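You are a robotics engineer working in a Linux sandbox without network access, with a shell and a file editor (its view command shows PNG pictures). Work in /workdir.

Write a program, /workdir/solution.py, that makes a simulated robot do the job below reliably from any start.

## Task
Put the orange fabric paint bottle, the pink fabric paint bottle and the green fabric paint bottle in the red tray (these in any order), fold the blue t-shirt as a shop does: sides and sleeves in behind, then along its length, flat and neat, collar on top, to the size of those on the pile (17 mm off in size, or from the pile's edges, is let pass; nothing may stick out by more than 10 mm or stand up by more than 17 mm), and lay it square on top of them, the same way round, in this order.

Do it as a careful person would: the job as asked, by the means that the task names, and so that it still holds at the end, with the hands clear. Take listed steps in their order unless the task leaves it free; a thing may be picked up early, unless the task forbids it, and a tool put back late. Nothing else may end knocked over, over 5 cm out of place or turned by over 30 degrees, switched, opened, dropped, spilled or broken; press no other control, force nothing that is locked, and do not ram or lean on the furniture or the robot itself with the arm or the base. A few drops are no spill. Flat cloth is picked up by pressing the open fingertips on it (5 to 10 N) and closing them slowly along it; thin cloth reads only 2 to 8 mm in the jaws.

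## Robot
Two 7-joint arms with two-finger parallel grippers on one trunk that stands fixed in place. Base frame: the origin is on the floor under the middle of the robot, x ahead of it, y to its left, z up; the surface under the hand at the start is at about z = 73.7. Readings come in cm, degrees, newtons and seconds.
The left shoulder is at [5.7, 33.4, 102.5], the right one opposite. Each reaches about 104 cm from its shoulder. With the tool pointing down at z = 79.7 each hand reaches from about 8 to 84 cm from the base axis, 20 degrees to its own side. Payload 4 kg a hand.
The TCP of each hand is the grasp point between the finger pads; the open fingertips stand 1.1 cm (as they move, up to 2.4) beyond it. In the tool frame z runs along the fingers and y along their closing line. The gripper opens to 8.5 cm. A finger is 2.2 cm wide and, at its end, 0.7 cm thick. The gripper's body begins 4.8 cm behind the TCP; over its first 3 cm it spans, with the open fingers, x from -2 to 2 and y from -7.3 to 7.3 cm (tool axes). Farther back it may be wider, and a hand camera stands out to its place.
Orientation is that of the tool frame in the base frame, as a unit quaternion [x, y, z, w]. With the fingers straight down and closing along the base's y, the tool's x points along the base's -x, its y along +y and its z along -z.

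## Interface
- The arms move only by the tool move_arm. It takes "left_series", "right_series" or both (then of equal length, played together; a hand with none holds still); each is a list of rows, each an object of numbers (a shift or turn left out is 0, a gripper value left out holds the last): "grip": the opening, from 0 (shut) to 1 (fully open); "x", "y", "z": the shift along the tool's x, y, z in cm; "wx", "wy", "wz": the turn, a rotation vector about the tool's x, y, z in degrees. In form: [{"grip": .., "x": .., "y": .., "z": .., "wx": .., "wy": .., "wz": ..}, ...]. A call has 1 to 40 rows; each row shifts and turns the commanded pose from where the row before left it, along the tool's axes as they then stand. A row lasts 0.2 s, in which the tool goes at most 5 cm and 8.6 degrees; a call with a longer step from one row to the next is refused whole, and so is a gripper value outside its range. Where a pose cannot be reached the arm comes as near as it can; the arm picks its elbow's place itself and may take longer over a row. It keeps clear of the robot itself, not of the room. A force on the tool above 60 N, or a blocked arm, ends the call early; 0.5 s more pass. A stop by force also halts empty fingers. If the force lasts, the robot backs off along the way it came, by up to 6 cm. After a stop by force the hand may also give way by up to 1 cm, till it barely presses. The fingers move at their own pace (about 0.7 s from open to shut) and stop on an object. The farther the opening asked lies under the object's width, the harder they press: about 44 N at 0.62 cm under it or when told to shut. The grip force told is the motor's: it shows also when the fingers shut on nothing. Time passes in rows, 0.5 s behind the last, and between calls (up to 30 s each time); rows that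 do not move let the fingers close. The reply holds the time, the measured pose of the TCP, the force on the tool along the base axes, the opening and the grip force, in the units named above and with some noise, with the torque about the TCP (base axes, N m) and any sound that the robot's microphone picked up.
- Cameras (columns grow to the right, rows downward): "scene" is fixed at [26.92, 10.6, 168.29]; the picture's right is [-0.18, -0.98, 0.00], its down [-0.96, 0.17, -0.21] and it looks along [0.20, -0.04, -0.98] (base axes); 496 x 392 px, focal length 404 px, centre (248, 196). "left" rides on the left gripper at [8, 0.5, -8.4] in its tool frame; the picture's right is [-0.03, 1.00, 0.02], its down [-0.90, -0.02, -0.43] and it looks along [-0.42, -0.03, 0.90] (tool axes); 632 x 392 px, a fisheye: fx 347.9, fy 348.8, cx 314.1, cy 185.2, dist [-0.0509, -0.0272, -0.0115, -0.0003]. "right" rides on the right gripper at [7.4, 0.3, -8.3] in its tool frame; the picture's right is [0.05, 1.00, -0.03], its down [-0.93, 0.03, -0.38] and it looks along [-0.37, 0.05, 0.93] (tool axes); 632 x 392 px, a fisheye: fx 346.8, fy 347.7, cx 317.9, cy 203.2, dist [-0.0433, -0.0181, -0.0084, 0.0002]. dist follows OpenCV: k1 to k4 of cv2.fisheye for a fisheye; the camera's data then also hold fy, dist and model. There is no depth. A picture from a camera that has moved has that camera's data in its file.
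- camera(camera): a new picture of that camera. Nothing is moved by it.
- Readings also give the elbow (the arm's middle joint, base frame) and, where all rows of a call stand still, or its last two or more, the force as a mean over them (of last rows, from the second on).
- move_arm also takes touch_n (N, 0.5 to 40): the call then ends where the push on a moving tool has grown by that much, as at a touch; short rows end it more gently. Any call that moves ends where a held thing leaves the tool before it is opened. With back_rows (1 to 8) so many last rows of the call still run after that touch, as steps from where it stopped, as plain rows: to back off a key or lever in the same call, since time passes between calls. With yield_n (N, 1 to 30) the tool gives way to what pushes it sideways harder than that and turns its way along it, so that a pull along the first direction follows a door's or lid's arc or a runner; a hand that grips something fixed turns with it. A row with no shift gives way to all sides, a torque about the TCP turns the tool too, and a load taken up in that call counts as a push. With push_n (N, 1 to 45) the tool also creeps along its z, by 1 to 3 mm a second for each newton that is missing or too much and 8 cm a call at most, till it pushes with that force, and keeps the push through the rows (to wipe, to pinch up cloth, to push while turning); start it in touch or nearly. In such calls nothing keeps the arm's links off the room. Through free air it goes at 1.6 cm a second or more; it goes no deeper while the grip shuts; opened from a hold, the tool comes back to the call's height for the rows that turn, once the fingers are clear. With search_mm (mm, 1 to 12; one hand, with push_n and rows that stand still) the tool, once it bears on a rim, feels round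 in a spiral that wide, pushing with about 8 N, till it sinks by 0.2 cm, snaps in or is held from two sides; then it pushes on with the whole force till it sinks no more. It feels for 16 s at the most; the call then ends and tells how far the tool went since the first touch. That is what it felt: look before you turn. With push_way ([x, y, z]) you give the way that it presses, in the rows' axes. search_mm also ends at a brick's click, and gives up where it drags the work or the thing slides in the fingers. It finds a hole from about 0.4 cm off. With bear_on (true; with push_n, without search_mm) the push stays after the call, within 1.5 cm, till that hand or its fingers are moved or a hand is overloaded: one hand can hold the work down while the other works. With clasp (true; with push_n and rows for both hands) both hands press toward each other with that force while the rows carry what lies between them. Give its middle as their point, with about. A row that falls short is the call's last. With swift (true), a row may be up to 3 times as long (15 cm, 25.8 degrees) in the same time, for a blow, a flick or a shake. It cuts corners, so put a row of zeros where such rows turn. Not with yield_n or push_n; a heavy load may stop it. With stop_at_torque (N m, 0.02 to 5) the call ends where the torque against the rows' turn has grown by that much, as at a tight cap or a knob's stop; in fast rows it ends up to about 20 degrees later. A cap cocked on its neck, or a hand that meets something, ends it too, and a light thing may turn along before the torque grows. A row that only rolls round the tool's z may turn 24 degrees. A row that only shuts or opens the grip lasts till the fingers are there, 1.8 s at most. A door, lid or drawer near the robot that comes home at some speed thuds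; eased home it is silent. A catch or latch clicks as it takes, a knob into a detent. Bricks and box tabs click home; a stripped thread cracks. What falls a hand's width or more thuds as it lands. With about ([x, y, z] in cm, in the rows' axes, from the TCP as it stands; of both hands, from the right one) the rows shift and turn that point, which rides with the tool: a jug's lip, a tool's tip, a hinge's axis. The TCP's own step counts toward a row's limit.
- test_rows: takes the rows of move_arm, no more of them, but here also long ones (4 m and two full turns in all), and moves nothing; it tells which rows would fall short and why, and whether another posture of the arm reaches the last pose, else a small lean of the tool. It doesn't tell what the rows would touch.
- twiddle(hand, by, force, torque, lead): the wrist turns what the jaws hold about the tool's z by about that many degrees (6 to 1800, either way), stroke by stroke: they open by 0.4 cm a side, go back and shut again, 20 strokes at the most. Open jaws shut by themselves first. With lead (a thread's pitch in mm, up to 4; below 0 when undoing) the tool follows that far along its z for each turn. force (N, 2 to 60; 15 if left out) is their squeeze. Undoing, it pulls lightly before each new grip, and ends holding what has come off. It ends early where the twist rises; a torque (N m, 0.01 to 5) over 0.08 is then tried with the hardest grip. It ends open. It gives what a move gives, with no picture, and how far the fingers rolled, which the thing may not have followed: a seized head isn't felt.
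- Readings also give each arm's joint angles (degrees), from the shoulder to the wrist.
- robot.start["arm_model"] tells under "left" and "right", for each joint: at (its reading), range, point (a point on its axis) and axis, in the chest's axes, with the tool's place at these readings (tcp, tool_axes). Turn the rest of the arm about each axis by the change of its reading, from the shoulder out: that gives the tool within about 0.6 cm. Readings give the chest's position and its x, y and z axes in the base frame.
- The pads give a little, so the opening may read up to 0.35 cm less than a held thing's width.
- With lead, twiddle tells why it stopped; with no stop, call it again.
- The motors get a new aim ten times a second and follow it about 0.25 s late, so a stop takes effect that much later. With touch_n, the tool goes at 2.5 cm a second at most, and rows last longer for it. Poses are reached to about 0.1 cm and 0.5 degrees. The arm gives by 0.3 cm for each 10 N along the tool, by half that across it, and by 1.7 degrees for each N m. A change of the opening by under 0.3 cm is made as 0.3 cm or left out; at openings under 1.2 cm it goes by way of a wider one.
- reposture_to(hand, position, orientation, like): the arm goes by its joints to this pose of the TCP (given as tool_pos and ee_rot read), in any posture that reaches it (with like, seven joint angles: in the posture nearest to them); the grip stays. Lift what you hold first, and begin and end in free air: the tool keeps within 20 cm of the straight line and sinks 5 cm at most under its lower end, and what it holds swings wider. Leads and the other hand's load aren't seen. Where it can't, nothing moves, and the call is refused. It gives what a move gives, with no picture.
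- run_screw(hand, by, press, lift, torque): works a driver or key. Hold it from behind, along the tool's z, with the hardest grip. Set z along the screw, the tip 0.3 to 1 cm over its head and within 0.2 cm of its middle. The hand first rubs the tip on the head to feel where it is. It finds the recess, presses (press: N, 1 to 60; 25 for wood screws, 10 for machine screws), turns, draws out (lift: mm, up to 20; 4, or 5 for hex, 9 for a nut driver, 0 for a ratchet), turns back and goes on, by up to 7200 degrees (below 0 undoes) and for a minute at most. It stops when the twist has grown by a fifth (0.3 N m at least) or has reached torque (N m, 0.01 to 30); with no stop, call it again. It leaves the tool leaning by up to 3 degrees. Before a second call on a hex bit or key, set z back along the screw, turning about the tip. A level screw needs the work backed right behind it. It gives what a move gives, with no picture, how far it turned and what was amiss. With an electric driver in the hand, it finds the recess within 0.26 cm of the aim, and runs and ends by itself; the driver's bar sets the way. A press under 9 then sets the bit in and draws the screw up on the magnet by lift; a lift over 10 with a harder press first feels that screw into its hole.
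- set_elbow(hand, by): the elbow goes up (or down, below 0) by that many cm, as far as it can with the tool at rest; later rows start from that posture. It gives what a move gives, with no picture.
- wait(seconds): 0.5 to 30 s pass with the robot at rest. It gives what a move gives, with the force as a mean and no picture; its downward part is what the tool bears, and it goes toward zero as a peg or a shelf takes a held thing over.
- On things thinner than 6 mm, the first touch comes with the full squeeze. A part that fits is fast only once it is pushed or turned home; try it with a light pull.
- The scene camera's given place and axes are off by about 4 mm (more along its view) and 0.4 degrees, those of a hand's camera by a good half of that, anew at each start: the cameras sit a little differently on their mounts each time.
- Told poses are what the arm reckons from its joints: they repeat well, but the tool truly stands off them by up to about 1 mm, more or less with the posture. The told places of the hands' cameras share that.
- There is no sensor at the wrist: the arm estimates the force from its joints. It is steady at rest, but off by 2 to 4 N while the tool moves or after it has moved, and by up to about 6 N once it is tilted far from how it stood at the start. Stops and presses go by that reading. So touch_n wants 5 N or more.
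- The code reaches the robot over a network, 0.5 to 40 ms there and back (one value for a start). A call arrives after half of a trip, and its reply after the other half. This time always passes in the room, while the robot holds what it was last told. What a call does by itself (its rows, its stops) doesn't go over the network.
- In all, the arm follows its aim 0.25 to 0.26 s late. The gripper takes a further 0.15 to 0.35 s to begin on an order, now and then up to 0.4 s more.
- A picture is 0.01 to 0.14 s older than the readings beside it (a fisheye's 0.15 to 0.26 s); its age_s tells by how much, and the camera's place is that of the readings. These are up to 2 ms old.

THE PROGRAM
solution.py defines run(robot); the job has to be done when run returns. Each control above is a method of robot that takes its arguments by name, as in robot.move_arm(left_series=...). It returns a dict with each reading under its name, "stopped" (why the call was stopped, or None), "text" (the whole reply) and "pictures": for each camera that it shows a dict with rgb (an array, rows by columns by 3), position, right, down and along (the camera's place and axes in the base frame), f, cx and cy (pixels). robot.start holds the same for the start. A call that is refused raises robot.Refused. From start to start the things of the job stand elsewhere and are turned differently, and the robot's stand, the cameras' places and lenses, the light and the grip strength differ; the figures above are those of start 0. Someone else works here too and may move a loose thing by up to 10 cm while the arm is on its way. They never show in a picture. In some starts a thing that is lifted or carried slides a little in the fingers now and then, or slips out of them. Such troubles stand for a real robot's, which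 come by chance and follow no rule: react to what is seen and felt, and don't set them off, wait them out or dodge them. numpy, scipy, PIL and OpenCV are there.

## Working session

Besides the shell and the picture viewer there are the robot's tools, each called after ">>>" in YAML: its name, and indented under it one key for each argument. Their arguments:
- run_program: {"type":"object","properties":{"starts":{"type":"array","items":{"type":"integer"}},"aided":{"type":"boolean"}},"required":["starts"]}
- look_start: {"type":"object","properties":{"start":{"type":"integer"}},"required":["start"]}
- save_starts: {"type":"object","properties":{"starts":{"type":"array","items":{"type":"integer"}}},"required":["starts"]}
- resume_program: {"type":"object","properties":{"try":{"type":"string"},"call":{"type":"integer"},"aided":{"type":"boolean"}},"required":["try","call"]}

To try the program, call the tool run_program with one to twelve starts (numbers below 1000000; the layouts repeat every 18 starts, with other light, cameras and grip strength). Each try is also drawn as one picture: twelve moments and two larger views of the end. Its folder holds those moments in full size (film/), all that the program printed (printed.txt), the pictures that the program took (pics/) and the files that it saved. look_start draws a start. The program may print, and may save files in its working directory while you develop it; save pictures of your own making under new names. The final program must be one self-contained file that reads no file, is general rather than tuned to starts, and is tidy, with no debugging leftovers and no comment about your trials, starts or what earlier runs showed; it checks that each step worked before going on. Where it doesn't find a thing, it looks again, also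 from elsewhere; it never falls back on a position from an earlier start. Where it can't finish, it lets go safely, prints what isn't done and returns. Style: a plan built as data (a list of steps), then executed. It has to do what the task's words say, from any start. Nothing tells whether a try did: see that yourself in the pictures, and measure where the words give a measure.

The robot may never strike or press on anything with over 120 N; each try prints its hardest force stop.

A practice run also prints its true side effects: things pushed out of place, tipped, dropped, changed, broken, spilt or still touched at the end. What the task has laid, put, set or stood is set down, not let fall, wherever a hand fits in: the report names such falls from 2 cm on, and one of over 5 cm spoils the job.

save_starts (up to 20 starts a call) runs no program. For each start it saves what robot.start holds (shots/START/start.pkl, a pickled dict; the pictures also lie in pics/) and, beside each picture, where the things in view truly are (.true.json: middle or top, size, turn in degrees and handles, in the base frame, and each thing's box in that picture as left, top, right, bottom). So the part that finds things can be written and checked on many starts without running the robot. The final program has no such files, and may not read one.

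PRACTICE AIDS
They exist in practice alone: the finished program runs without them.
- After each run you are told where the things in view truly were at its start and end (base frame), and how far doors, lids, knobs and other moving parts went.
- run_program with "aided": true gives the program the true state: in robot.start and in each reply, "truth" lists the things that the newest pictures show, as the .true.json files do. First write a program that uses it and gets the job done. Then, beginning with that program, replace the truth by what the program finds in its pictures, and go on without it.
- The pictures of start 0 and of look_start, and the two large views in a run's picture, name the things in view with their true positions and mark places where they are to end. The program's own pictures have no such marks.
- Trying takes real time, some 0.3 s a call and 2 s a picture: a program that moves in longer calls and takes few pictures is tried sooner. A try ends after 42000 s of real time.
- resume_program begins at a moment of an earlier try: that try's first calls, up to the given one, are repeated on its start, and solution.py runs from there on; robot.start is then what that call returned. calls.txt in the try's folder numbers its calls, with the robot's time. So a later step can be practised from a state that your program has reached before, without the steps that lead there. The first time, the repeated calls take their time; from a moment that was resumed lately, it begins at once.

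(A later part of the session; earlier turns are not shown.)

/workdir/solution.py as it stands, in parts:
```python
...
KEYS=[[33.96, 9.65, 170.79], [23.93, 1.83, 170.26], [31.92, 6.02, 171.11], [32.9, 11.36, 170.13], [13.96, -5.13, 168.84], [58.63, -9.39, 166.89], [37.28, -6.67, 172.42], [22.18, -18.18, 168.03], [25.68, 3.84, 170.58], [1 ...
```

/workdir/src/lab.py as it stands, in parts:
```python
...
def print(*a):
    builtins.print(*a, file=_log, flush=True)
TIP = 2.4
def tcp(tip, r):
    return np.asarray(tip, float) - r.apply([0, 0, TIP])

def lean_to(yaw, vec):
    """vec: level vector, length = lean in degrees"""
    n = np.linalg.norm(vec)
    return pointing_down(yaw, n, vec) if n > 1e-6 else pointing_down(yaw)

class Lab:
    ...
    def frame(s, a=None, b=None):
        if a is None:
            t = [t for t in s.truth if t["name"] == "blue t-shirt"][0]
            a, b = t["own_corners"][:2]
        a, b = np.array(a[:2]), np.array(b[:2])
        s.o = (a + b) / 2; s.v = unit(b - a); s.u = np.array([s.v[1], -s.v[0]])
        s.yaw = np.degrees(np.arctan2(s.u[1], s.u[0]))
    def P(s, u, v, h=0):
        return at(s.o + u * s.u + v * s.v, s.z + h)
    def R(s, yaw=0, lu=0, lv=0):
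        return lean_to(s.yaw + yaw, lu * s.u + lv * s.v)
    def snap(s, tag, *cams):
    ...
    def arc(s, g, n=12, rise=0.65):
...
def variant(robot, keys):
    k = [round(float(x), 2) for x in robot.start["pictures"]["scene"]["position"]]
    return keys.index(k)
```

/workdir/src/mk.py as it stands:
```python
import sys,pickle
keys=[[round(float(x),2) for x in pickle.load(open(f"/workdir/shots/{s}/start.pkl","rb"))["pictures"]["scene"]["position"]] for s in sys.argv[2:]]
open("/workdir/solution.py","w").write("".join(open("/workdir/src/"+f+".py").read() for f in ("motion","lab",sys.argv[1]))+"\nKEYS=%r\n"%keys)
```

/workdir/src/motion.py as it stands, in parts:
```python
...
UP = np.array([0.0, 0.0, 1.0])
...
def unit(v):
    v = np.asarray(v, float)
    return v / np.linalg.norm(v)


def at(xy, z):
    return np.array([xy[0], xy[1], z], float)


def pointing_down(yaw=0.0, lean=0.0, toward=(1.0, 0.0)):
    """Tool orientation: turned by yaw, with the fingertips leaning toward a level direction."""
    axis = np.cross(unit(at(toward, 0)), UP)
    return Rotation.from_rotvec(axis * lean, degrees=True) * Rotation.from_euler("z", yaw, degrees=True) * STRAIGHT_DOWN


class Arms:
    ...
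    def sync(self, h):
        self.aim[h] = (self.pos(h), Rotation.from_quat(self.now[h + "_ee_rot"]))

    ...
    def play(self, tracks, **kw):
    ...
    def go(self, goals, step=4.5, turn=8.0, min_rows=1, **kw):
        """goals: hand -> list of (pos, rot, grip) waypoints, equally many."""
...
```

View /workdir/v/b.png

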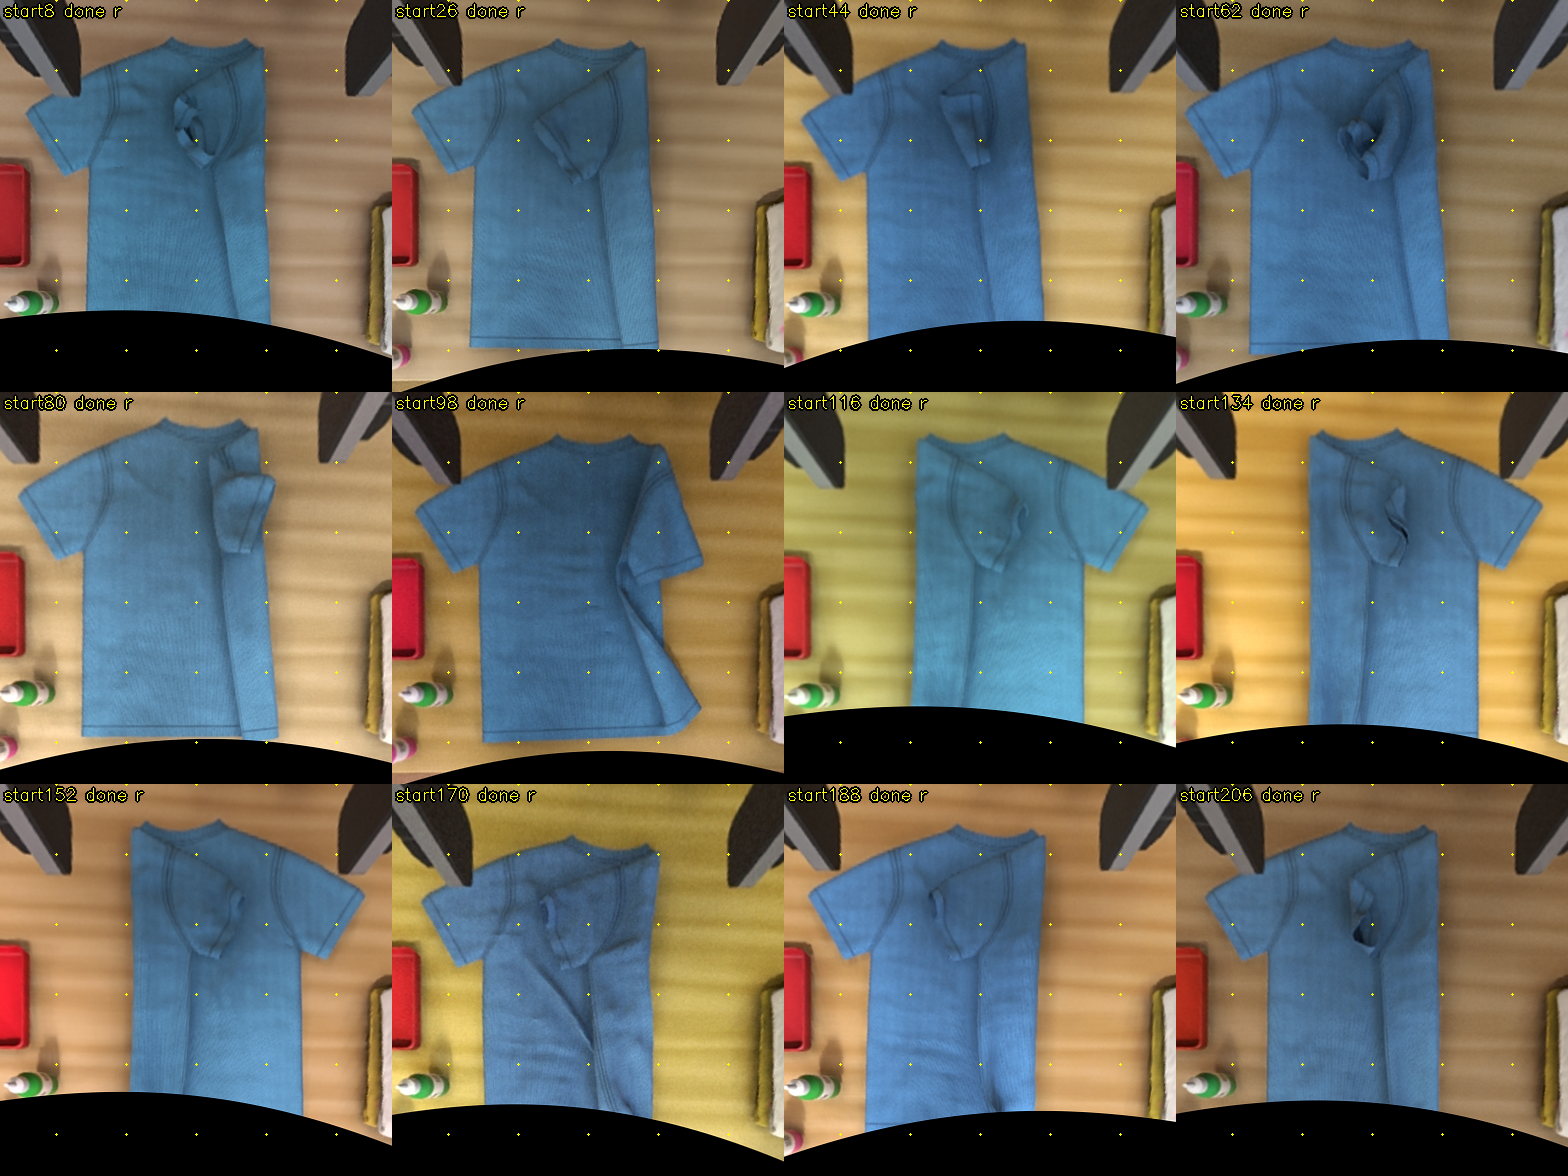

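View /workdir/v/a.png

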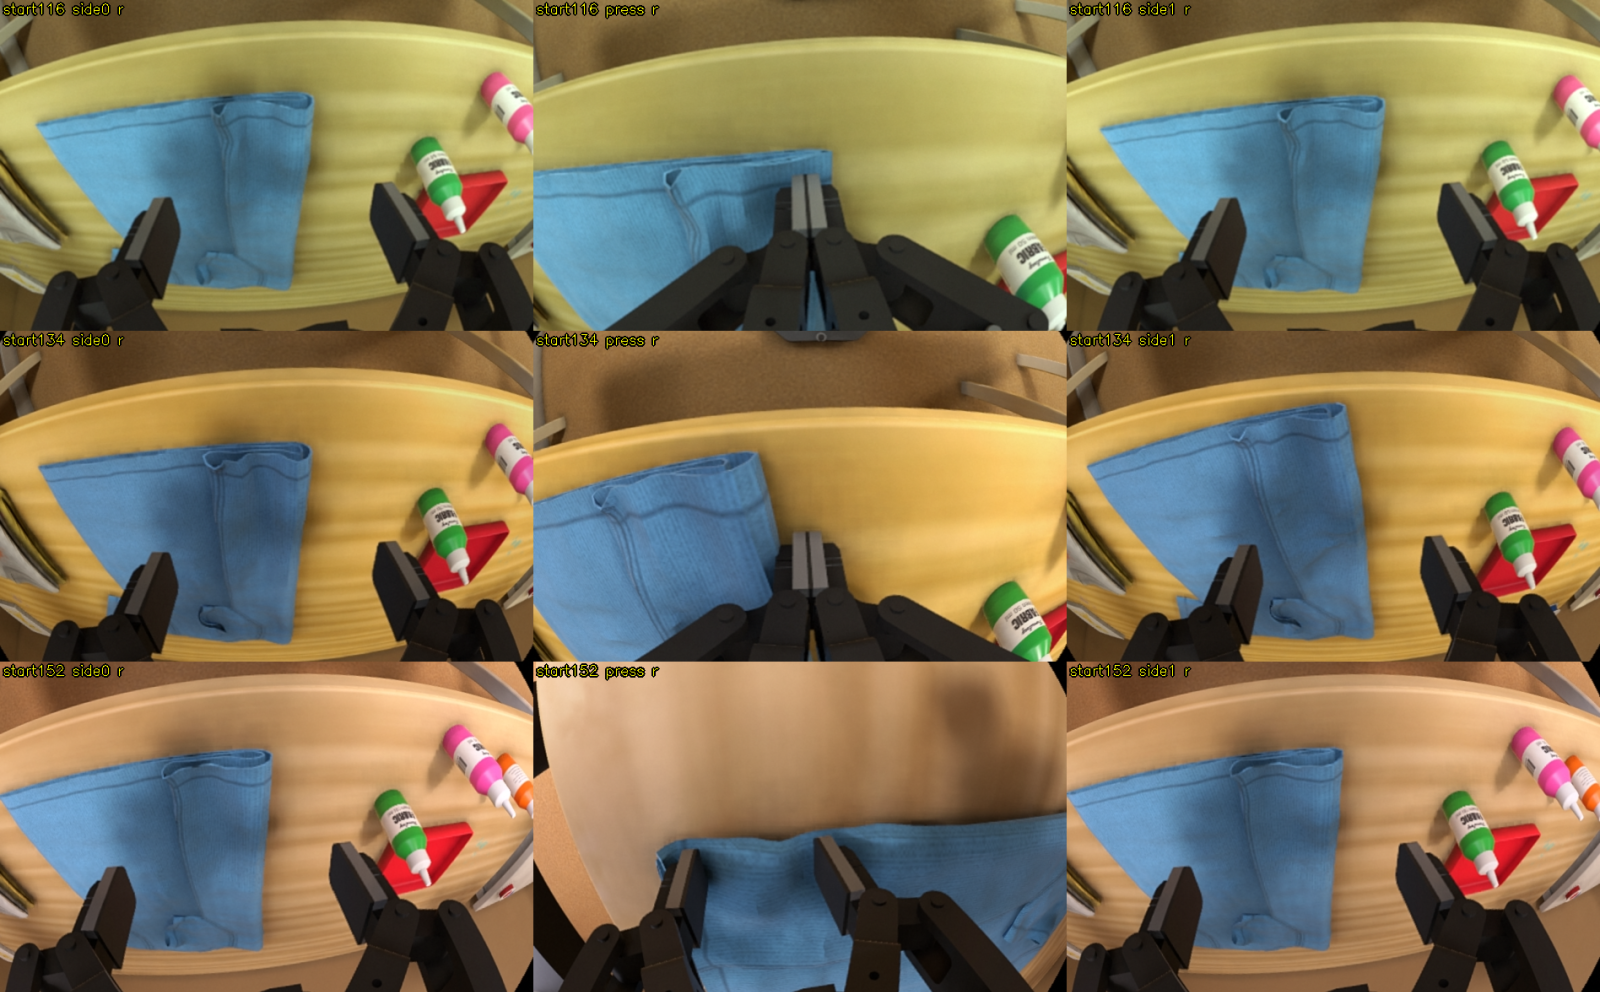

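```bash
cd /workdir; cat >> src/lab.py <<'EOF'

def ang(d):
    return np.degrees(np.arctan2(d[1], d[0]))

SH = {"left": np.array([6, 33.5, 102.5]), "right": np.array([6, -33.5, 102.5])}
def hold(h, p, close, lean=(0, 0), near=-180, far=70.5, close_by=27.5):
    """rotation closing along the level direction `close`, leaning by vector `lean` (deg), yaw nearest to `near`"""
    yaw = ang(close) - 90
    yaw = near + (yaw - near + 90) % 180 - 90
    w = unit((p - SH[h])[:2])
    d = lambda r: np.linalg.norm(p - r.apply([0, 0, 33.4]) - SH[h])
    r = lean_to(yaw, np.array(lean, float))
    sg = 1 if d(r) > far else -1
    for a in range(0, 60):
        r = lean_to(yaw, np.array(lean, float) + sg * a * w)
        if close_by < d(r) < far:
            break
    if a: print("fit", sg * a)
    return r

def low(r, opening):
    """how far the lowest fingertip corner lies under the middle between the tips"""
    return 1.1 * abs(r.apply([1, 0, 0])[2]) + (opening / 2 + 0.7) * abs(r.apply([0, 1, 0])[2])

def pinch2(L, h, inner, out, opening, tilt=0, keep=1.0, near=-180, push=7, thick=0.15, rate=0.5):
    """inner: xy of the inner finger's pad; out: level direction to the other finger"""
    A = L.A
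    c = at(inner[:2] + out * opening / 2, L.z)
    r = hold(h, c, out, -out * tilt, near)
    c = c + UP * low(r, opening)
    g = opening / 8.5
    A.go({h: [(tcp(c + 12 * UP, r), r, g), (tcp(c + 5 * UP, r), r, g)]})
    A.play({h: [(tcp(c + (dz + thick) * UP, r), r, None) for dz in (1.5, 0.4, 0)]})
    p = A.aim[h][0]
    n = int(np.ceil(opening / rate))
    shift = -at(out, 0) * (opening / 2 - 0.15) * keep
    rows = [(p + shift * max(k - 1, 0.05) / n + [0.01 * k, 0, 0], r, g * max(0, 1 - k / n)) for k in range(1, n + 2)]
    A.play({h: rows + [rows[-1]]}, push_n=push)
    return A.now[h + "_opening"]

def letgo(L, h, away, opening=4.5, back=3.5):
    A = L.A; p, r = A.aim[h]
    up = UP * (low(r, opening) - low(r, 0))
    a = at(away, 0)
    A.play({h: [(p + up * 0.1, r, opening / 8.5), (p + up * 0.6, r, None), (p + up, r, None), (p + up + a * back / 2, r, None), (p + up + a * back + UP, r, None), (p + up + a * back + UP * 5, r, None), (p + up + a * back + UP * 9.5, r, None)]})

def true_shirt(L):
    r = L.robot.camera(camera="right")
    return [t for t in r["truth"] if t["name"] == "blue t-shirt"][0]

def look(L, tag, u=22, v=0, h=32):
    r = L.R(-90, 0, 15)
    L.A.go({"right": [(L.P(u, v - 1, h), r, 1)]})
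    L.snap(tag, "right")

def home(L):
    r = pointing_down(-90)
    L.A.now = L.robot.reposture_to(hand="right", position=[52, -25, 104], orientation=list(r.as_quat()), like=[-10, 30, -35, 80, 18, 78, 60])
    L.A.sync("right"); print(L.A.now["right_joint angles"])
    L.A.go({"left": [(L.P(20, 42, 22), L.R(-90 if L.A.now["left_joint angles"][6] > 0 else 90, 0, -25 if L.A.now["left_joint angles"][6] > 0 else -60), 1)]})
EOF
cat > src/e3.py <<'EOF'

def side(L, sg, style, w=9.0, du=1.5, lean=55):
    t = true_shirt(L)
    corner = np.array(t["own_corners"][2 if sg > 0 else 3][:2])
    if sg < 0:
        hem = np.array(t["own_corners"][0][:2])
        a = np.radians(ang(corner - hem) - ang([34.7, -8.6]))
        u = np.array([np.cos(a), np.sin(a)]); v = np.array([-u[1], u[0]])
        L.frame(hem, hem + 33.3 * v)
    D = lambda a, b: a * L.u + b * sg * L.v
    M = lambda d: d - 2 * (d @ L.v) * L.v
    n, c = D(-0.547, 0.837), D(-0.837, -0.547)
    if style == 0:
        op = 3.6; inner = corner + 3.5 * c - n * (op + 0.6); out = n; tilt = 0; keep = 1
    if style == 1:
        op = 4.0; inner = corner + 3.5 * c - n * 3.5; out = n; tilt = 6; keep = 1
    if style == 2:
        op = 3.6; inner = corner + 6.0 * c - n * 1.2; out = -c; tilt = 0; keep = 0
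    if style == 3:
        op = 3.4; inner = corner + 2.9 * c - n * 1.3; out = -c; tilt = 6; keep = 1
    pinch2(L, "right", inner, out, op, tilt, keep, near=-180 if style < 2 else -270)
    L.snap("pinched", "right")
    q, r = L.A.aim["right"]; tip = q + r.apply([0, 0, TIP])
    u, v = (tip[:2] - L.o) @ L.u, (tip[:2] - L.o) @ L.v
    end = L.P(u + du, 2 * sg * (w + 0.9) - v, 1.8)
    L.arc({"right": (end, hold("right", end, M(out), -M(n) * lean, near=-180 if style < 2 else -270))}, n=13)
    L.snap("over", "right")
    letgo(L, "right", M(n))
    look(L, "side%d" % (sg < 0))

def run(robot):
    L = Lab(robot); L.frame(); P, R, A, F = L.P, L.R, L.A, L.fit
    var = variant(robot, KEYS)
    print("variant", var)
    home(L)
    if var == 0:
        for p, r in (([42, -54, 100], pointing_down(-90, 20, (0, 1))), ([42, -40, 86], pointing_down(-90, 35, (0, -1))), ([58, -52, 86], pointing_down(-180, 25, (-1, 0)))):
            A.go({"right": [(p, r, 1)]}); L.snap("pile", "right")
    look(L, "start")
    side(L, 1, var % 4); side(L, -1, var % 4)
    t = true_shirt(L)
    k = var // 4
    if k < 2:
        neck = np.array(t["neck"][:2])
        pinch2(L, "right", neck - 2.8 * L.u, L.u, 3.4, 5, near=-90)
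        L.snap("lpinched", "right")
        end = P(2.3, 0, 2.5)
        L.arc({"right": (end, hold("right", end, L.u, L.u * 45, near=-90))}, n=16, rise=(0.65, 0.35)[k])
        L.snap("lover", "right", "left")
        letgo(L, "right", -L.u, back=2)
    else:
        pinch2(L, "right", P(3.5, 0)[:2], -L.u, 4.0, 6, near=-90)
        L.snap("lpinched", "right")
        end = P(39.5, 0, 2.5)
        L.arc({"right": (end, hold("right", end, L.u, -L.u * 25, near=-90, far=68))}, n=16, rise=0.55)
        L.snap("lover", "right", "left")
        letgo(L, "right", L.u, back=2)
    look(L, "done"); L.snap("done", "left")
EOF
cat > src/logs.sh <<'EOF'
for d in $(ls -d /workdir/runs/$1* | sort -V); do echo -n "$(basename $d): "; grep -h "variant" $d/log.txt | tr '\n' ' '; grep -B1 "TRUE .*pinched" $d/log.txt | grep -o "open [0-9.]*" | tr '\n' ' '; echo; grep -h "$2\|!!" $d/log.txt | cut -c1-150 | tr -d ','; done
EOF
python3 src/mk.py e3 8 26 44 62 80 98 116 134 152 170 188 206
```

```text
(no output)
```

>>> run_program:
  starts: [8,26,44,62,80,98,116,134,152,170,188,206]
  aided: true

```text
start 8: the program ran to its end; ended at 69 s after 42 calls; force stops 0; side effects: none; picture: runs/007_start8/film.png
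truly, at the start (base frame, cm): fabric paint bottle middle [37.3, 18.8, 79.7], turned 65.0 degrees; red tray top [53.9, 11.2, 75.3], turned -93.0 degrees; fabric paint bottle middle [34.0, 8.5, 79.7], turned -102.0 degrees; fabric paint bottle middle [41.4, 2.8, 79.7], turned -81.0 degrees; blue t-shirt middle [56.4, -19.5, 75.2], its own corners (two of the hem, then the upper outer ends) [[32.3, -34.8, 75.1], [34.1, -1.6, 75.2], [69.2, 5.1, 75.3], [66.5, -45.3, 75.3]], the middle of its top edge [76.6, -20.5, 75.1], 100% lying open; bottle tray middle [53.9, 11.2, 76.0], turned -93.0 degrees; folded white t-shirt middle [42.0, -52.0, 77.9]
truly, at the end (base frame, cm): fabric paint bottle middle [37.3, 18.8, 79.7], turned 65.0 degrees; red tray top [53.9, 11.2, 75.3], turned -93.0 degrees; fabric paint bottle middle [34.0, 8.5, 79.7], turned -102.0 degrees; fabric paint bottle middle [41.4, 2.8, 79.7], turned -81.0 degrees; blue t-shirt middle [46.5, -19.1, 76.8], its own corners (two of the hem, then the upper outer ends) [[38.3, -34.5, 75.1], [39.5, -3.2, 75.1], [46.4, -20.6, 75.9], [51.5, -20.4, 76.0]], the middle of its top edge [37.0, -18.5, 75.9], 32% lying open; bottle tray middle [53.9, 11.2, 76.0], turned -93.0 degrees; ribbon reel middle [87.2, 37.8, 76.1], turned -115.0 degrees; folded white t-shirt middle [42.0, -52.0, 77.9]

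start 26: the program ran to its end; ended at 54 s after 36 calls; force stops 0; side effects: none; picture: runs/007_start26/film.png
truly, at the start (base frame, cm): fabric paint bottle middle [37.3, 18.8, 79.7], turned 65.0 degrees; red tray top [53.9, 11.2, 75.3], turned -93.0 degrees; fabric paint bottle middle [34.0, 8.5, 79.7], turned -102.0 degrees; fabric paint bottle middle [41.4, 2.8, 79.7], turned -81.0 degrees; blue t-shirt middle [56.4, -19.4, 75.2], its own corners (two of the hem, then the upper outer ends) [[32.3, -34.8, 75.1], [34.1, -1.6, 75.2], [69.2, 5.1, 75.3], [66.5, -45.3, 75.3]], the middle of its top edge [76.6, -20.5, 75.1], 100% lying open; bottle tray middle [53.9, 11.2, 76.0], turned -93.0 degrees; folded white t-shirt middle [42.0, -52.0, 77.9]; folded yellow t-shirt middle [42.6, -51.4, 75.9]
truly, at the end (base frame, cm): fabric paint bottle middle [37.3, 18.8, 79.7], turned 65.0 degrees; red tray top [53.9, 11.2, 75.3], turned -93.0 degrees; fabric paint bottle middle [34.0, 8.5, 79.7], turned -102.0 degrees; fabric paint bottle middle [41.4, 2.8, 79.7], turned -81.0 degrees; blue t-shirt middle [46.1, -18.7, 76.8], its own corners (two of the hem, then the upper outer ends) [[37.2, -34.7, 75.2], [38.1, -2.5, 75.3], [48.7, -18.5, 76.1], [47.5, -20.4, 75.4]], the middle of its top edge [35.8, -17.9, 76.8], 35% lying open; bottle tray middle [53.9, 11.2, 76.0], turned -93.0 degrees; ribbon reel middle [87.2, 37.8, 76.1], turned -115.0 degrees; folded white t-shirt middle [42.0, -52.0, 77.9]

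start 44: the program ran to its end; ended at 74 s after 36 calls; force stops 0; side effects: none; picture: runs/007_start44/film.png
truly, at the start (base frame, cm): fabric paint bottle middle [37.3, 18.8, 79.7], turned 65.0 degrees; red tray top [53.9, 11.2, 75.3], turned -93.0 degrees; fabric paint bottle middle [34.0, 8.5, 79.7], turned -102.0 degrees; fabric paint bottle middle [41.4, 2.8, 79.7], turned -81.0 degrees; blue t-shirt middle [56.4, -19.5, 75.2], its own corners (two of the hem, then the upper outer ends) [[32.3, -34.8, 75.1], [34.1, -1.6, 75.2], [69.2, 5.1, 75.3], [66.5, -45.3, 75.3]], the middle of its top edge [76.6, -20.5, 75.1], 100% lying open; bottle tray middle [53.9, 11.2, 76.0], turned -93.0 degrees; folded white t-shirt middle [42.0, -52.0, 77.9]; folded yellow t-shirt middle [42.6, -51.4, 75.9]
truly, at the end (base frame, cm): fabric paint bottle middle [37.3, 18.8, 79.7], turned 65.0 degrees; red tray top [53.9, 11.2, 75.3], turned -93.0 degrees; fabric paint bottle middle [34.0, 8.5, 79.7], turned -102.0 degrees; fabric paint bottle middle [41.4, 2.8, 79.7], turned -81.0 degrees; blue t-shirt middle [47.0, -18.3, 76.8], its own corners (two of the hem, then the upper outer ends) [[34.9, -20.1, 75.7], [41.4, -4.0, 75.6], [47.0, -17.1, 76.0], [54.1, -15.8, 78.1]], the middle of its top edge [36.8, -16.6, 77.4], 26% lying open; bottle tray middle [53.9, 11.2, 76.0], turned -93.0 degrees

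start 62: the program ran to its end; ended at 60 s after 36 calls; force stops 0; side effects: none; picture: runs/007_start62/film.png
truly, at the start (base frame, cm): fabric paint bottle middle [37.3, 18.8, 79.7], turned 65.0 degrees; red tray top [53.9, 11.2, 75.3], turned -93.0 degrees; fabric paint bottle middle [34.0, 8.5, 79.7], turned -102.0 degrees; fabric paint bottle middle [41.4, 2.8, 79.7], turned -81.0 degrees; blue t-shirt middle [56.4, -19.4, 75.2], its own corners (two of the hem, then the upper outer ends) [[32.3, -34.8, 75.1], [34.1, -1.6, 75.2], [69.2, 5.1, 75.3], [66.5, -45.3, 75.3]], the middle of its top edge [76.6, -20.5, 75.1], 100% lying open; bottle tray middle [53.9, 11.2, 76.0], turned -93.0 degrees; folded white t-shirt middle [42.0, -52.0, 77.9]; folded yellow t-shirt middle [42.6, -51.4, 75.9]
truly, at the end (base frame, cm): fabric paint bottle middle [37.3, 18.8, 79.7], turned 65.0 degrees; red tray top [53.9, 11.2, 75.3], turned -93.0 degrees; fabric paint bottle middle [34.0, 8.5, 79.7], turned -102.0 degrees; fabric paint bottle middle [41.4, 2.8, 79.7], turned -81.0 degrees; blue t-shirt middle [57.7, -17.8, 75.7], its own corners (two of the hem, then the upper outer ends) [[34.7, -22.8, 75.7], [34.9, -12.5, 75.7], [66.8, -23.7, 76.7], [67.9, -11.5, 76.9]], the middle of its top edge [77.7, -16.9, 75.1], 51% lying open; bottle tray middle [53.9, 11.2, 76.0], turned -93.0 degrees; ribbon reel middle [87.2, 37.8, 76.1], turned -115.0 degrees

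start 80: the program ran to its end; ended at 56 s after 36 calls; force stops 0; side effects: none; picture: runs/007_start80/film.png
truly, at the start (base frame, cm): fabric paint bottle middle [37.3, 18.8, 79.7], turned 65.0 degrees; red tray top [53.9, 11.2, 75.3], turned -93.0 degrees; fabric paint bottle middle [34.0, 8.5, 79.7], turned -102.0 degrees; fabric paint bottle middle [41.4, 2.8, 79.7], turned -81.0 degrees; blue t-shirt middle [56.4, -19.4, 75.2], its own corners (two of the hem, then the upper outer ends) [[32.3, -34.8, 75.1], [34.1, -1.6, 75.2], [69.2, 5.1, 75.3], [66.5, -45.3, 75.3]], the middle of its top edge [76.6, -20.5, 75.1], 100% lying open; bottle tray middle [53.9, 11.2, 76.0], turned -93.0 degrees; folded white t-shirt middle [42.0, -52.0, 77.9]; folded yellow t-shirt middle [42.6, -51.4, 75.9]
truly, at the end (base frame, cm): fabric paint bottle middle [37.3, 18.8, 79.7], turned 65.0 degrees; red tray top [53.9, 11.2, 75.3], turned -93.0 degrees; fabric paint bottle middle [34.0, 8.5, 79.7], turned -102.0 degrees; fabric paint bottle middle [41.4, 2.8, 79.7], turned -81.0 degrees; blue t-shirt middle [45.4, -18.5, 77.1], its own corners (two of the hem, then the upper outer ends) [[36.7, -32.9, 75.1], [37.1, -1.9, 75.4], [50.6, -19.9, 76.7], [50.9, -18.5, 79.4]], the middle of its top edge [36.0, -18.2, 76.6], 33% lying open; bottle tray middle [53.9, 11.2, 76.0], turned -93.0 degrees; ribbon reel middle [87.2, 37.8, 76.1], turned -115.0 degrees

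start 98: the program ran to its end; ended at 55 s after 36 calls; force stops 0; side effects: none; picture: runs/007_start98/film.png
truly, at the start (base frame, cm): fabric paint bottle middle [37.3, 18.8, 79.7], turned 65.0 degrees; red tray top [53.9, 11.2, 75.3], turned -93.0 degrees; fabric paint bottle middle [34.0, 8.5, 79.7], turned -102.0 degrees; fabric paint bottle middle [41.4, 2.8, 79.7], turned -81.0 degrees; blue t-shirt middle [56.4, -19.5, 75.2], its own corners (two of the hem, then the upper outer ends) [[32.3, -34.8, 75.1], [34.1, -1.6, 75.2], [69.2, 5.1, 75.3], [66.5, -45.3, 75.3]], the middle of its top edge [76.6, -20.5, 75.1], 100% lying open; bottle tray middle [53.9, 11.2, 76.0], turned -93.0 degrees; folded white t-shirt middle [42.0, -52.0, 77.9]
truly, at the end (base frame, cm): fabric paint bottle middle [37.3, 18.8, 79.7], turned 65.0 degrees; red tray top [53.9, 11.2, 75.3], turned -93.0 degrees; fabric paint bottle middle [34.0, 8.5, 79.7], turned -102.0 degrees; fabric paint bottle middle [41.4, 2.8, 79.7], turned -81.0 degrees; blue t-shirt middle [43.7, -18.9, 76.8], its own corners (two of the hem, then the upper outer ends) [[35.2, -33.1, 75.2], [34.7, -4.1, 75.3], [45.5, -22.6, 76.4], [48.4, -17.1, 76.8]], the middle of its top edge [36.8, -18.2, 76.6], 33% lying open; bottle tray middle [53.9, 11.2, 76.0], turned -93.0 degrees; ribbon reel middle [87.2, 37.8, 76.1], turned -115.0 degrees; folded white t-shirt middle [42.0, -52.0, 77.9]

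start 116: the program ran to its end; ended at 77 s after 36 calls; force stops 0; side effects: none; picture: runs/007_start116/film.png
truly, at the start (base frame, cm): fabric paint bottle middle [37.3, 18.8, 79.7], turned 65.0 degrees; red tray top [53.9, 11.2, 75.3], turned -93.0 degrees; fabric paint bottle middle [34.0, 8.5, 79.7], turned -102.0 degrees; fabric paint bottle middle [41.4, 2.8, 79.7], turned -81.0 degrees; blue t-shirt middle [56.4, -19.4, 75.2], its own corners (two of the hem, then the upper outer ends) [[32.3, -34.8, 75.1], [34.1, -1.6, 75.2], [69.2, 5.1, 75.3], [66.5, -45.3, 75.3]], the middle of its top edge [76.6, -20.5, 75.1], 100% lying open; bottle tray middle [53.9, 11.2, 76.0], turned -93.0 degrees; folded white t-shirt middle [42.0, -52.0, 77.9]; folded yellow t-shirt middle [42.6, -51.4, 75.9]
truly, at the end (base frame, cm): fabric paint bottle middle [37.3, 18.8, 79.7], turned 65.0 degrees; red tray top [53.9, 11.2, 75.3], turned -93.0 degrees; fabric paint bottle middle [34.0, 8.5, 79.7], turned -102.0 degrees; fabric paint bottle middle [41.4, 2.8, 79.7], turned -81.0 degrees; blue t-shirt middle [58.7, -19.1, 76.1], its own corners (two of the hem, then the upper outer ends) [[36.7, -20.3, 75.7], [37.4, -15.3, 75.6], [71.7, -21.1, 77.1], [59.9, -13.9, 77.0]], the middle of its top edge [77.5, -17.8, 77.1], 43% lying open; bottle tray middle [53.9, 11.2, 76.0], turned -93.0 degrees; folded white t-shirt middle [42.0, -52.0, 77.9]; folded yellow t-shirt middle [42.6, -51.4, 75.9]; ribbon reel middle [87.2, 37.8, 76.1], turned -115.0 degrees

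start 134: the program ran to its end; ended at 61 s after 36 calls; force stops 0; side effects: none; picture: runs/007_start134/film.png
truly, at the start (base frame, cm): fabric paint bottle middle [37.3, 18.8, 79.7], turned 65.0 degrees; red tray top [53.9, 11.2, 75.3], turned -93.0 degrees; fabric paint bottle middle [34.0, 8.5, 79.7], turned -102.0 degrees; fabric paint bottle middle [41.4, 2.8, 79.7], turned -81.0 degrees; blue t-shirt middle [56.4, -19.4, 75.2], its own corners (two of the hem, then the upper outer ends) [[32.3, -34.8, 75.1], [34.1, -1.6, 75.2], [69.2, 5.1, 75.3], [66.5, -45.3, 75.3]], the middle of its top edge [76.6, -20.5, 75.1], 100% lying open; bottle tray middle [53.9, 11.2, 76.0], turned -93.0 degrees; folded white t-shirt middle [42.0, -52.0, 77.9]; folded yellow t-shirt middle [42.6, -51.4, 75.9]
truly, at the end (base frame, cm): fabric paint bottle middle [37.3, 18.8, 79.7], turned 65.0 degrees; red tray top [53.9, 11.2, 75.3], turned -93.0 degrees; fabric paint bottle middle [34.0, 8.5, 79.7], turned -102.0 degrees; fabric paint bottle middle [41.4, 2.8, 79.7], turned -81.0 degrees; blue t-shirt middle [46.8, -15.6, 76.1], its own corners (two of the hem, then the upper outer ends) [[34.0, -25.0, 75.7], [35.2, -1.0, 75.1], [50.7, 2.3, 76.5], [50.5, -14.2, 75.8]], the middle of its top edge [36.7, -17.9, 75.8], 42% lying open; bottle tray middle [53.9, 11.2, 76.0], turned -93.0 degrees; ribbon reel middle [87.2, 37.8, 76.1], turned -115.0 degrees

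start 152: the program ran to its end; ended at 62 s after 36 calls; force stops 0; side effects: none; picture: runs/007_start152/film.png
truly, at the start (base frame, cm): fabric paint bottle middle [37.3, 18.8, 79.7], turned 65.0 degrees; red tray top [53.9, 11.2, 75.3], turned -93.0 degrees; fabric paint bottle middle [34.0, 8.5, 79.7], turned -102.0 degrees; fabric paint bottle middle [41.4, 2.8, 79.7], turned -81.0 degrees; blue t-shirt middle [56.4, -19.4, 75.2], its own corners (two of the hem, then the upper outer ends) [[32.3, -34.8, 75.1], [34.1, -1.6, 75.2], [69.2, 5.1, 75.3], [66.5, -45.3, 75.3]], the middle of its top edge [76.6, -20.5, 75.1], 100% lying open; bottle tray middle [53.9, 11.2, 76.0], turned -93.0 degrees; folded white t-shirt middle [42.0, -52.0, 77.9]; folded yellow t-shirt middle [42.6, -51.4, 75.9]
truly, at the end (base frame, cm): fabric paint bottle middle [37.3, 18.8, 79.7], turned 65.0 degrees; red tray top [53.9, 11.2, 75.3], turned -93.0 degrees; fabric paint bottle middle [34.0, 8.5, 79.7], turned -102.0 degrees; fabric paint bottle middle [41.4, 2.8, 79.7], turned -81.0 degrees; blue t-shirt middle [64.5, -19.1, 76.5], its own corners (two of the hem, then the upper outer ends) [[65.1, -34.4, 75.1], [61.3, -16.4, 79.8], [71.3, -19.4, 75.9], [71.8, -17.8, 76.5]], the middle of its top edge [76.6, -18.7, 75.1], 31% lying open; bottle tray middle [53.9, 11.2, 76.0], turned -93.0 degrees; ribbon reel middle [87.2, 37.8, 76.1], turned -115.0 degrees

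start 170: the program ran to its end; ended at 57 s after 36 calls; force stops 0; side effects: none; picture: runs/007_start170/film.png
truly, at the start (base frame, cm): fabric paint bottle middle [37.3, 18.8, 79.7], turned 65.0 degrees; red tray top [53.9, 11.2, 75.3], turned -93.0 degrees; fabric paint bottle middle [34.0, 8.5, 79.7], turned -102.0 degrees; fabric paint bottle middle [41.4, 2.8, 79.7], turned -81.0 degrees; blue t-shirt middle [56.4, -19.4, 75.2], its own corners (two of the hem, then the upper outer ends) [[32.3, -34.8, 75.1], [34.1, -1.6, 75.2], [69.2, 5.1, 75.3], [66.5, -45.3, 75.3]], the middle of its top edge [76.6, -20.5, 75.1], 100% lying open; bottle tray middle [53.9, 11.2, 76.0], turned -93.0 degrees
truly, at the end (base frame, cm): fabric paint bottle middle [37.3, 18.8, 79.7], turned 65.0 degrees; red tray top [53.9, 11.2, 75.3], turned -93.0 degrees; fabric paint bottle middle [34.0, 8.5, 79.7], turned -102.0 degrees; fabric paint bottle middle [41.4, 2.8, 79.7], turned -81.0 degrees; blue t-shirt middle [64.6, -19.7, 76.3], its own corners (two of the hem, then the upper outer ends) [[60.8, -21.2, 77.7], [63.8, -18.1, 79.4], [69.7, -23.7, 76.1], [70.5, -15.9, 76.1]], the middle of its top edge [76.6, -20.5, 75.1], 29% lying open; bottle tray middle [53.9, 11.2, 76.0], turned -93.0 degrees; ribbon reel middle [87.2, 37.8, 76.1], turned -115.0 degrees; folded white t-shirt middle [42.0, -52.0, 77.9]

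start 188: the program ran to its end; ended at 73 s after 36 calls; force stops 0; side effects: none; picture: runs/007_start188/film.png
truly, at the start (base frame, cm): fabric paint bottle middle [37.3, 18.8, 79.7], turned 65.0 degrees; red tray top [53.9, 11.2, 75.3], turned -93.0 degrees; fabric paint bottle middle [34.0, 8.5, 79.7], turned -102.0 degrees; fabric paint bottle middle [41.4, 2.8, 79.7], turned -81.0 degrees; blue t-shirt middle [56.4, -19.4, 75.2], its own corners (two of the hem, then the upper outer ends) [[32.3, -34.8, 75.1], [34.1, -1.6, 75.2], [69.2, 5.1, 75.3], [66.5, -45.3, 75.3]], the middle of its top edge [76.6, -20.5, 75.1], 100% lying open; bottle tray middle [53.9, 11.2, 76.0], turned -93.0 degrees; folded white t-shirt middle [42.0, -52.0, 77.9]; folded yellow t-shirt middle [42.6, -51.4, 75.9]
truly, at the end (base frame, cm): fabric paint bottle middle [37.3, 18.8, 79.7], turned 65.0 degrees; red tray top [53.9, 11.2, 75.3], turned -93.0 degrees; fabric paint bottle middle [34.0, 8.5, 79.7], turned -102.0 degrees; fabric paint bottle middle [41.4, 2.8, 79.7], turned -81.0 degrees; blue t-shirt middle [64.9, -19.7, 76.6], its own corners (two of the hem, then the upper outer ends) [[63.2, -32.2, 75.1], [69.7, -9.5, 75.1], [71.1, -20.8, 76.0], [69.2, -12.3, 76.7]], the middle of its top edge [77.3, -20.6, 75.1], 26% lying open; bottle tray middle [53.9, 11.2, 76.0], turned -93.0 degrees; ribbon reel middle [87.2, 37.8, 76.1], turned -115.0 degrees

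start 206: the program ran to its end; ended at 61 s after 36 calls; force stops 0; side effects: none; picture: runs/007_start206/film.png
truly, at the start (base frame, cm): fabric paint bottle middle [37.3, 18.8, 79.7], turned 65.0 degrees; red tray top [53.9, 11.2, 75.3], turned -93.0 degrees; fabric paint bottle middle [34.0, 8.5, 79.7], turned -102.0 degrees; fabric paint bottle middle [41.4, 2.8, 79.7], turned -81.0 degrees; blue t-shirt middle [56.4, -19.4, 75.2], its own corners (two of the hem, then the upper outer ends) [[32.3, -34.8, 75.1], [34.1, -1.6, 75.2], [69.2, 5.1, 75.3], [66.5, -45.3, 75.3]], the middle of its top edge [76.6, -20.5, 75.1], 100% lying open; bottle tray middle [53.9, 11.2, 76.0], turned -93.0 degrees; folded white t-shirt middle [42.0, -52.0, 77.9]; folded yellow t-shirt middle [42.6, -51.4, 75.9]
truly, at the end (base frame, cm): fabric paint bottle middle [37.3, 18.8, 79.7], turned 65.0 degrees; red tray top [53.9, 11.2, 75.3], turned -93.0 degrees; fabric paint bottle middle [34.0, 8.5, 79.7], turned -102.0 degrees; fabric paint bottle middle [41.4, 2.8, 79.7], turned -81.0 degrees; blue t-shirt middle [64.9, -16.9, 76.0], its own corners (two of the hem, then the upper outer ends) [[69.7, -19.4, 76.9], [60.4, -18.8, 77.5], [69.5, 5.1, 75.5], [69.8, -18.6, 75.9]], the middle of its top edge [77.1, -20.2, 75.1], 44% lying open; bottle tray middle [53.9, 11.2, 76.0], turned -93.0 degrees; ribbon reel middle [87.2, 37.8, 76.1], turned -115.0 degrees
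```

```bash
cd /workdir; bash src/logs.sh 007 "TRUE side\|TRUE done"; python3 src/view.py 4 '007*' side1:right:r; cp v/a.png v/b.png;  python3 src/view.py 4 '007*' done:right:r
```

```text
007_start8: variant 0 open 0.35 open 0.35 open 0.25 
   !! ['left hand out of reach approached as far as the arm can: row 9 (row 9: joint 6 7 at its end (1 is at the shoulder); short by 0.4 cm and 4.0 
TRUE side0 [[0.2 -16.3 0.1] [5.6 15.9 0.1] [38.3 -1.6 1.3] [34.9 -24.8 0.1]] neck [43.5 0.3 0.1] top 2.5
TRUE side1 [[6.4 -15.5 0.1] [5.4 15.0 0.1] [38.2 -2.4 1.0] [38.7 1.4 1.8]] neck [43.2 -0.7 0.1] top 2.8
TRUE done [[5.8 -16.3 0.1] [5.4 15.0 0.1] [13.2 -2.0 0.9] [18.2 -1.6 1.0]] neck [3.7 -0.4 0.9] top 6.9
TRUE done [[5.8 -16.3 0.1] [5.4 15.0 0.1] [13.2 -2.0 0.9] [18.2 -1.6 1.0]] neck [3.7 -0.4 0.9] top 6.9
007_start26: variant 1 open 0.2 open 0.2 open 0.23 
   !! ['left hand out of reach approached as far as the arm can: row 9 (row 9: joint 6 7 at its end (1 is at the shoulder); short by 0.6 cm and 4.0 
TRUE side0 [[-0.0 -16.2 0.2] [5.5 16.3 0.3] [36.3 -2.3 2.4] [34.7 -25.3 0.3]] neck [43.5 -0.0 0.1] top 4.1
TRUE side1 [[6.0 -15.1 0.1] [4.6 15.5 0.2] [34.3 0.0 1.8] [36.7 3.3 3.3]] neck [42.9 1.1 0.1] top 4.1
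TRUE done [[4.9 -16.6 0.2] [3.7 15.6 0.3] [15.3 0.3 1.1] [14.2 -1.7 0.4]] neck [2.4 0.0 1.8] top 6.4
TRUE done [[4.9 -16.6 0.2] [3.7 15.6 0.3] [15.3 0.3 1.1] [14.2 -1.7 0.4]] neck [2.4 0.0 1.8] top 6.4
007_start44: variant 2 open 0.4 open 0.4 open 0.2 
   !! ['left hand out of reach approached as far as the arm can: row 10 (row 10: joint 6 7 at its end (1 is at the shoulder); short by 1.5 cm and 8.
   !! ['right hand out of reach approached as far as the arm can: row 14 (row 14: joint 7 at its end (1 is at the shoulder); short by 1.0 cm and 7.0 
TRUE side0 [[0.6 -14.9 0.1] [7.2 15.5 0.4] [36.4 0.1 2.1] [34.6 -24.4 0.3]] neck [43.9 0.6 0.1] top 4.1
TRUE side1 [[1.1 -3.3 0.6] [6.1 13.2 0.5] [36.4 0.0 1.6] [36.2 3.6 2.7]] neck [43.3 1.0 0.1] top 4.3
TRUE done [[0.8 -3.5 0.7] [5.9 13.0 0.6] [12.6 0.5 1.0] [19.6 2.3 3.1]] neck [2.4 0.1 2.4] top 5.1
TRUE done [[0.8 -3.5 0.7] [5.9 13.0 0.6] [12.6 0.5 1.0] [19.6 2.3 3.1]] neck [2.4 0.1 2.4] top 5.1
007_start62: variant 3 open 0.2 open 0.32 open 0.0 
   !! ['left hand out of reach approached as far as the arm can: row 9 (row 9: joint 6 7 at its end (1 is at the shoulder); short by 0.4 cm and 4.0 
   !! ['right hand out of reach approached as far as the arm can: row 14 (row 14: joint 7 at its end (1 is at the shoulder); short by 1.1 cm and 7.0 
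TRUE side0 [[0.4 -15.9 0.2] [0.9 6.3 0.7] [32.5 -7.0 2.1] [34.7 -24.7 0.3]] neck [43.5 0.2 0.1] top 2.6
TRUE side1 [[1.0 -5.1 0.6] [1.0 5.2 0.7] [33.0 -4.3 1.8] [32.8 7.9 1.9]] neck [43.6 3.3 0.1] top 2.8
TRUE done [[1.3 -5.2 0.7] [0.9 5.0 0.7] [33.4 -4.2 1.7] [33.8 8.1 1.9]] neck [43.9 3.3 0.1] top 2.6
TRUE done [[1.3 -5.2 0.7] [0.9 5.0 0.7] [33.4 -4.2 1.7] [33.8 8.1 1.9]] neck [43.9 3.3 0.1] top 2.6
007_start80: variant 4 open 0.32 open 0.36 open 0.28 
   !! ['left hand out of reach approached as far as the arm can: row 9 (row 9: joint 6 7 at its end (1 is at the shoulder); short by 0.5 cm and 4.0 
TRUE side0 [[0.4 -15.8 0.2] [6.0 16.5 0.3] [38.7 -1.4 1.9] [35.2 -24.6 0.3]] neck [43.6 0.7 0.1] top 3.3
TRUE side1 [[6.2 -14.4 0.1] [5.0 15.1 0.3] [38.4 -0.1 1.1] [38.1 1.3 3.4]] neck [42.9 1.0 0.1] top 3.9
TRUE done [[3.9 -15.3 0.1] [2.5 15.7 0.4] [17.0 -1.5 1.7] [17.2 -0.1 4.4]] neck [2.4 -0.7 1.6] top 6.0
TRUE done [[3.9 -15.3 0.1] [2.5 15.7 0.4] [17.0 -1.5 1.7] [17.2 -0.1 4.4]] neck [2.4 -0.7 1.6] top 6.0
007_start98: variant 5 open 0.45 open 0.45 open 0.19 
   !! ['left hand out of reach approached as far as the arm can: row 9 (row 9: joint 6 7 at its end (1 is at the shoulder); short by 0.5 cm and 4.0 
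TRUE side0 [[-0.0 -16.3 0.2] [6.2 14.6 0.1] [37.1 -3.7 1.6] [34.6 -25.3 0.3]] neck [43.6 -0.2 0.1] top 2.8
TRUE side1 [[5.6 -13.0 0.5] [5.8 14.2 0.4] [37.1 -3.4 1.2] [37.2 2.7 1.6]] neck [43.4 -0.1 0.1] top 3.5
TRUE done [[2.8 -15.1 0.2] [0.5 13.8 0.3] [12.4 -3.9 1.4] [15.0 1.7 1.8]] neck [3.5 -0.1 1.6] top 6.5
TRUE done [[2.8 -15.1 0.2] [0.5 13.8 0.3] [12.4 -3.9 1.4] [15.0 1.7 1.8]] neck [3.5 -0.1 1.6] top 6.5
007_start116: variant 6 open 0.44 open 0.37 open 0.0 
   !! ['left hand out of reach approached as far as the arm can: row 9 (row 9: joint 6 7 at its end (1 is at the shoulder); short by 0.6 cm and 4.0 
   !! ['right hand out of reach approached as far as the arm can: row 14 (row 14: joint 7 at its end (1 is at the shoulder); short by 1.0 cm and 7.0 
TRUE side0 [[1.1 -14.6 0.2] [3.2 4.8 0.6] [37.6 -2.0 2.1] [34.7 -25.6 0.3]] neck [45.6 -1.2 0.1] top 4.2
TRUE side1 [[1.2 -3.6 0.6] [1.3 1.5 0.6] [36.2 -0.3 1.2] [33.0 8.0 3.2]] neck [43.6 1.5 0.1] top 3.2
   !! ['right hand out of reach approached as far as the arm can: row 5 (row 5: joint 6 7 at its end (1 is at the shoulder); short by 2.5 cm and 4.0
TRUE done [[1.6 -3.8 0.7] [1.7 1.2 0.6] [36.4 -0.2 2.1] [23.8 5.4 2.0]] neck [41.7 3.8 2.1] top 4.8
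TRUE done [[1.6 -3.8 0.7] [1.7 1.2 0.6] [36.4 -0.2 2.1] [23.8 5.4 2.0]] neck [41.7 3.8 2.1] top 4.8
007_start134: variant 7 open 0.0 open 0.39 open 0.23 
   !! ['left hand out of reach approached as far as the arm can: row 9 (row 9: joint 6 7 at its end (1 is at the shoulder); short by 0.5 cm and 4.0 
   !! ['right hand out of reach approached as far as the arm can: row 14 (row 14: joint 7 at its end (1 is at the shoulder); short by 1.1 cm and 7.0 
TRUE side0 [[0.4 -16.0 0.1] [0.7 17.4 0.1] [35.1 25.3 0.4] [34.5 -25.0 0.2]] neck [43.7 0.2 0.1] top 1.0
TRUE side1 [[0.4 -7.4 0.7] [-0.2 16.7 0.1] [34.2 25.2 0.4] [34.0 1.7 3.4]] neck [43.1 0.1 0.1] top 4.3
TRUE done [[0.7 -7.4 0.7] [0.2 16.6 0.1] [15.5 21.0 1.5] [16.4 4.5 0.8]] neck [2.9 -0.1 0.8] top 5.2
TRUE done [[0.7 -7.4 0.7] [0.2 16.6 0.1] [15.5 21.0 1.5] [16.4 4.5 0.8]] neck [2.9 -0.1 0.8] top 5.2
007_start152: variant 8 open 0.35 open 0.45 open 0.25 
   !! ['left hand out of reach approached as far as the arm can: row 9 (row 9: joint 6 7 at its end (1 is at the shoulder); short by 0.4 cm and 4.0 
TRUE side0 [[0.4 -16.1 0.2] [5.9 15.3 0.2] [38.1 -0.4 2.6] [35.2 -24.5 0.3]] neck [43.7 0.5 0.1] top 3.7
TRUE side1 [[6.5 -15.6 0.1] [5.3 14.5 0.4] [37.8 0.4 1.4] [37.8 2.0 3.3]] neck [43.0 1.1 0.1] top 3.8
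TRUE done [[32.4 -15.2 0.1] [27.7 2.6 4.8] [37.8 0.1 0.9] [38.2 1.7 1.5]] neck [43.1 1.1 0.1] top 5.8
TRUE done [[32.4 -15.2 0.1] [27.7 2.6 4.8] [37.8 0.1 0.9] [38.2 1.7 1.5]] neck [43.1 1.1 0.1] top 5.8
007_start170: variant 9 open 0.2 open 0.44 open 0.32 
   !! ['left hand out of reach approached as far as the arm can: row 9 (row 9: joint 6 7 at its end (1 is at the shoulder); short by 0.5 cm and 4.0 
TRUE side0 [[-0.0 -16.4 0.1] [5.5 15.7 0.1] [36.5 -3.6 1.8] [34.7 -25.3 0.2]] neck [43.5 -0.0 0.1] top 2.4
TRUE side1 [[5.1 -13.7 0.1] [5.1 15.3 0.3] [36.5 -3.4 1.1] [36.5 4.2 2.1]] neck [43.4 0.1 0.1] top 3.1
TRUE done [[27.6 -1.6 2.7] [30.4 1.7 4.4] [36.7 -3.5 1.1] [37.0 4.3 1.1]] neck [43.4 0.1 0.1] top 5.0
TRUE done [[27.6 -1.6 2.7] [30.4 1.7 4.4] [36.7 -3.5 1.1] [37.0 4.3 1.1]] neck [43.4 0.1 0.1] top 5.0
007_start188: variant 10 open 0.53 open 0.44 open 0.24 
   !! ['left hand out of reach approached as far as the arm can: row 9 (row 9: joint 6 7 at its end (1 is at the shoulder); short by 0.5 cm and 4.0 
   !! ['right hand out of reach approached as far as the arm can: row 14 (row 14: joint 7 at its end (1 is at the shoulder); short by 1.0 cm and 7.0 
TRUE side0 [[0.4 -15.2 0.1] [7.5 14.6 0.4] [36.8 -0.2 1.9] [34.6 -24.7 0.3]] neck [43.8 0.3 0.1] top 4.3
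TRUE side1 [[5.1 -11.9 0.7] [6.5 12.7 0.6] [36.8 -0.6 1.3] [33.7 7.1 2.8]] neck [43.2 -0.3 0.1] top 3.4
TRUE done [[30.2 -13.0 0.1] [34.8 10.2 0.1] [37.1 -1.0 1.0] [34.6 7.3 1.7]] neck [43.3 -0.3 0.1] top 5.6
TRUE done [[30.2 -13.0 0.1] [34.8 10.2 0.1] [37.1 -1.0 1.0] [34.6 7.3 1.7]] neck [43.3 -0.3 0.1] top 5.6
007_start206: variant 11 open 0.0 open 0.29 open 0.35 
   !! ['left hand out of reach approached as far as the arm can: row 9 (row 9: joint 6 7 at its end (1 is at the shoulder); short by 0.4 cm and 4.0 
   !! ['right hand out of reach approached as far as the arm can: row 14 (row 14: joint 7 at its end (1 is at the shoulder); short by 1.1 cm and 7.0 
TRUE side0 [[0.4 -16.0 0.1] [0.6 17.3 0.2] [35.0 25.3 0.5] [34.6 -25.0 0.3]] neck [43.7 0.2 0.1] top 1.0
TRUE side1 [[0.4 -8.5 0.6] [-0.1 16.4 0.2] [34.1 25.0 0.5] [33.7 1.5 3.0]] neck [43.2 0.2 0.1] top 3.6
TRUE done [[35.9 0.6 1.9] [26.6 0.6 2.5] [34.1 25.0 0.5] [36.0 1.4 0.9]] neck [43.4 0.3 0.1] top 4.6
TRUE done [[35.9 0.6 1.9] [26.6 0.6 2.5] [34.1 25.0 0.5] [36.0 1.4 0.9]] neck [43.4 0.3 0.1] top 4.6
```

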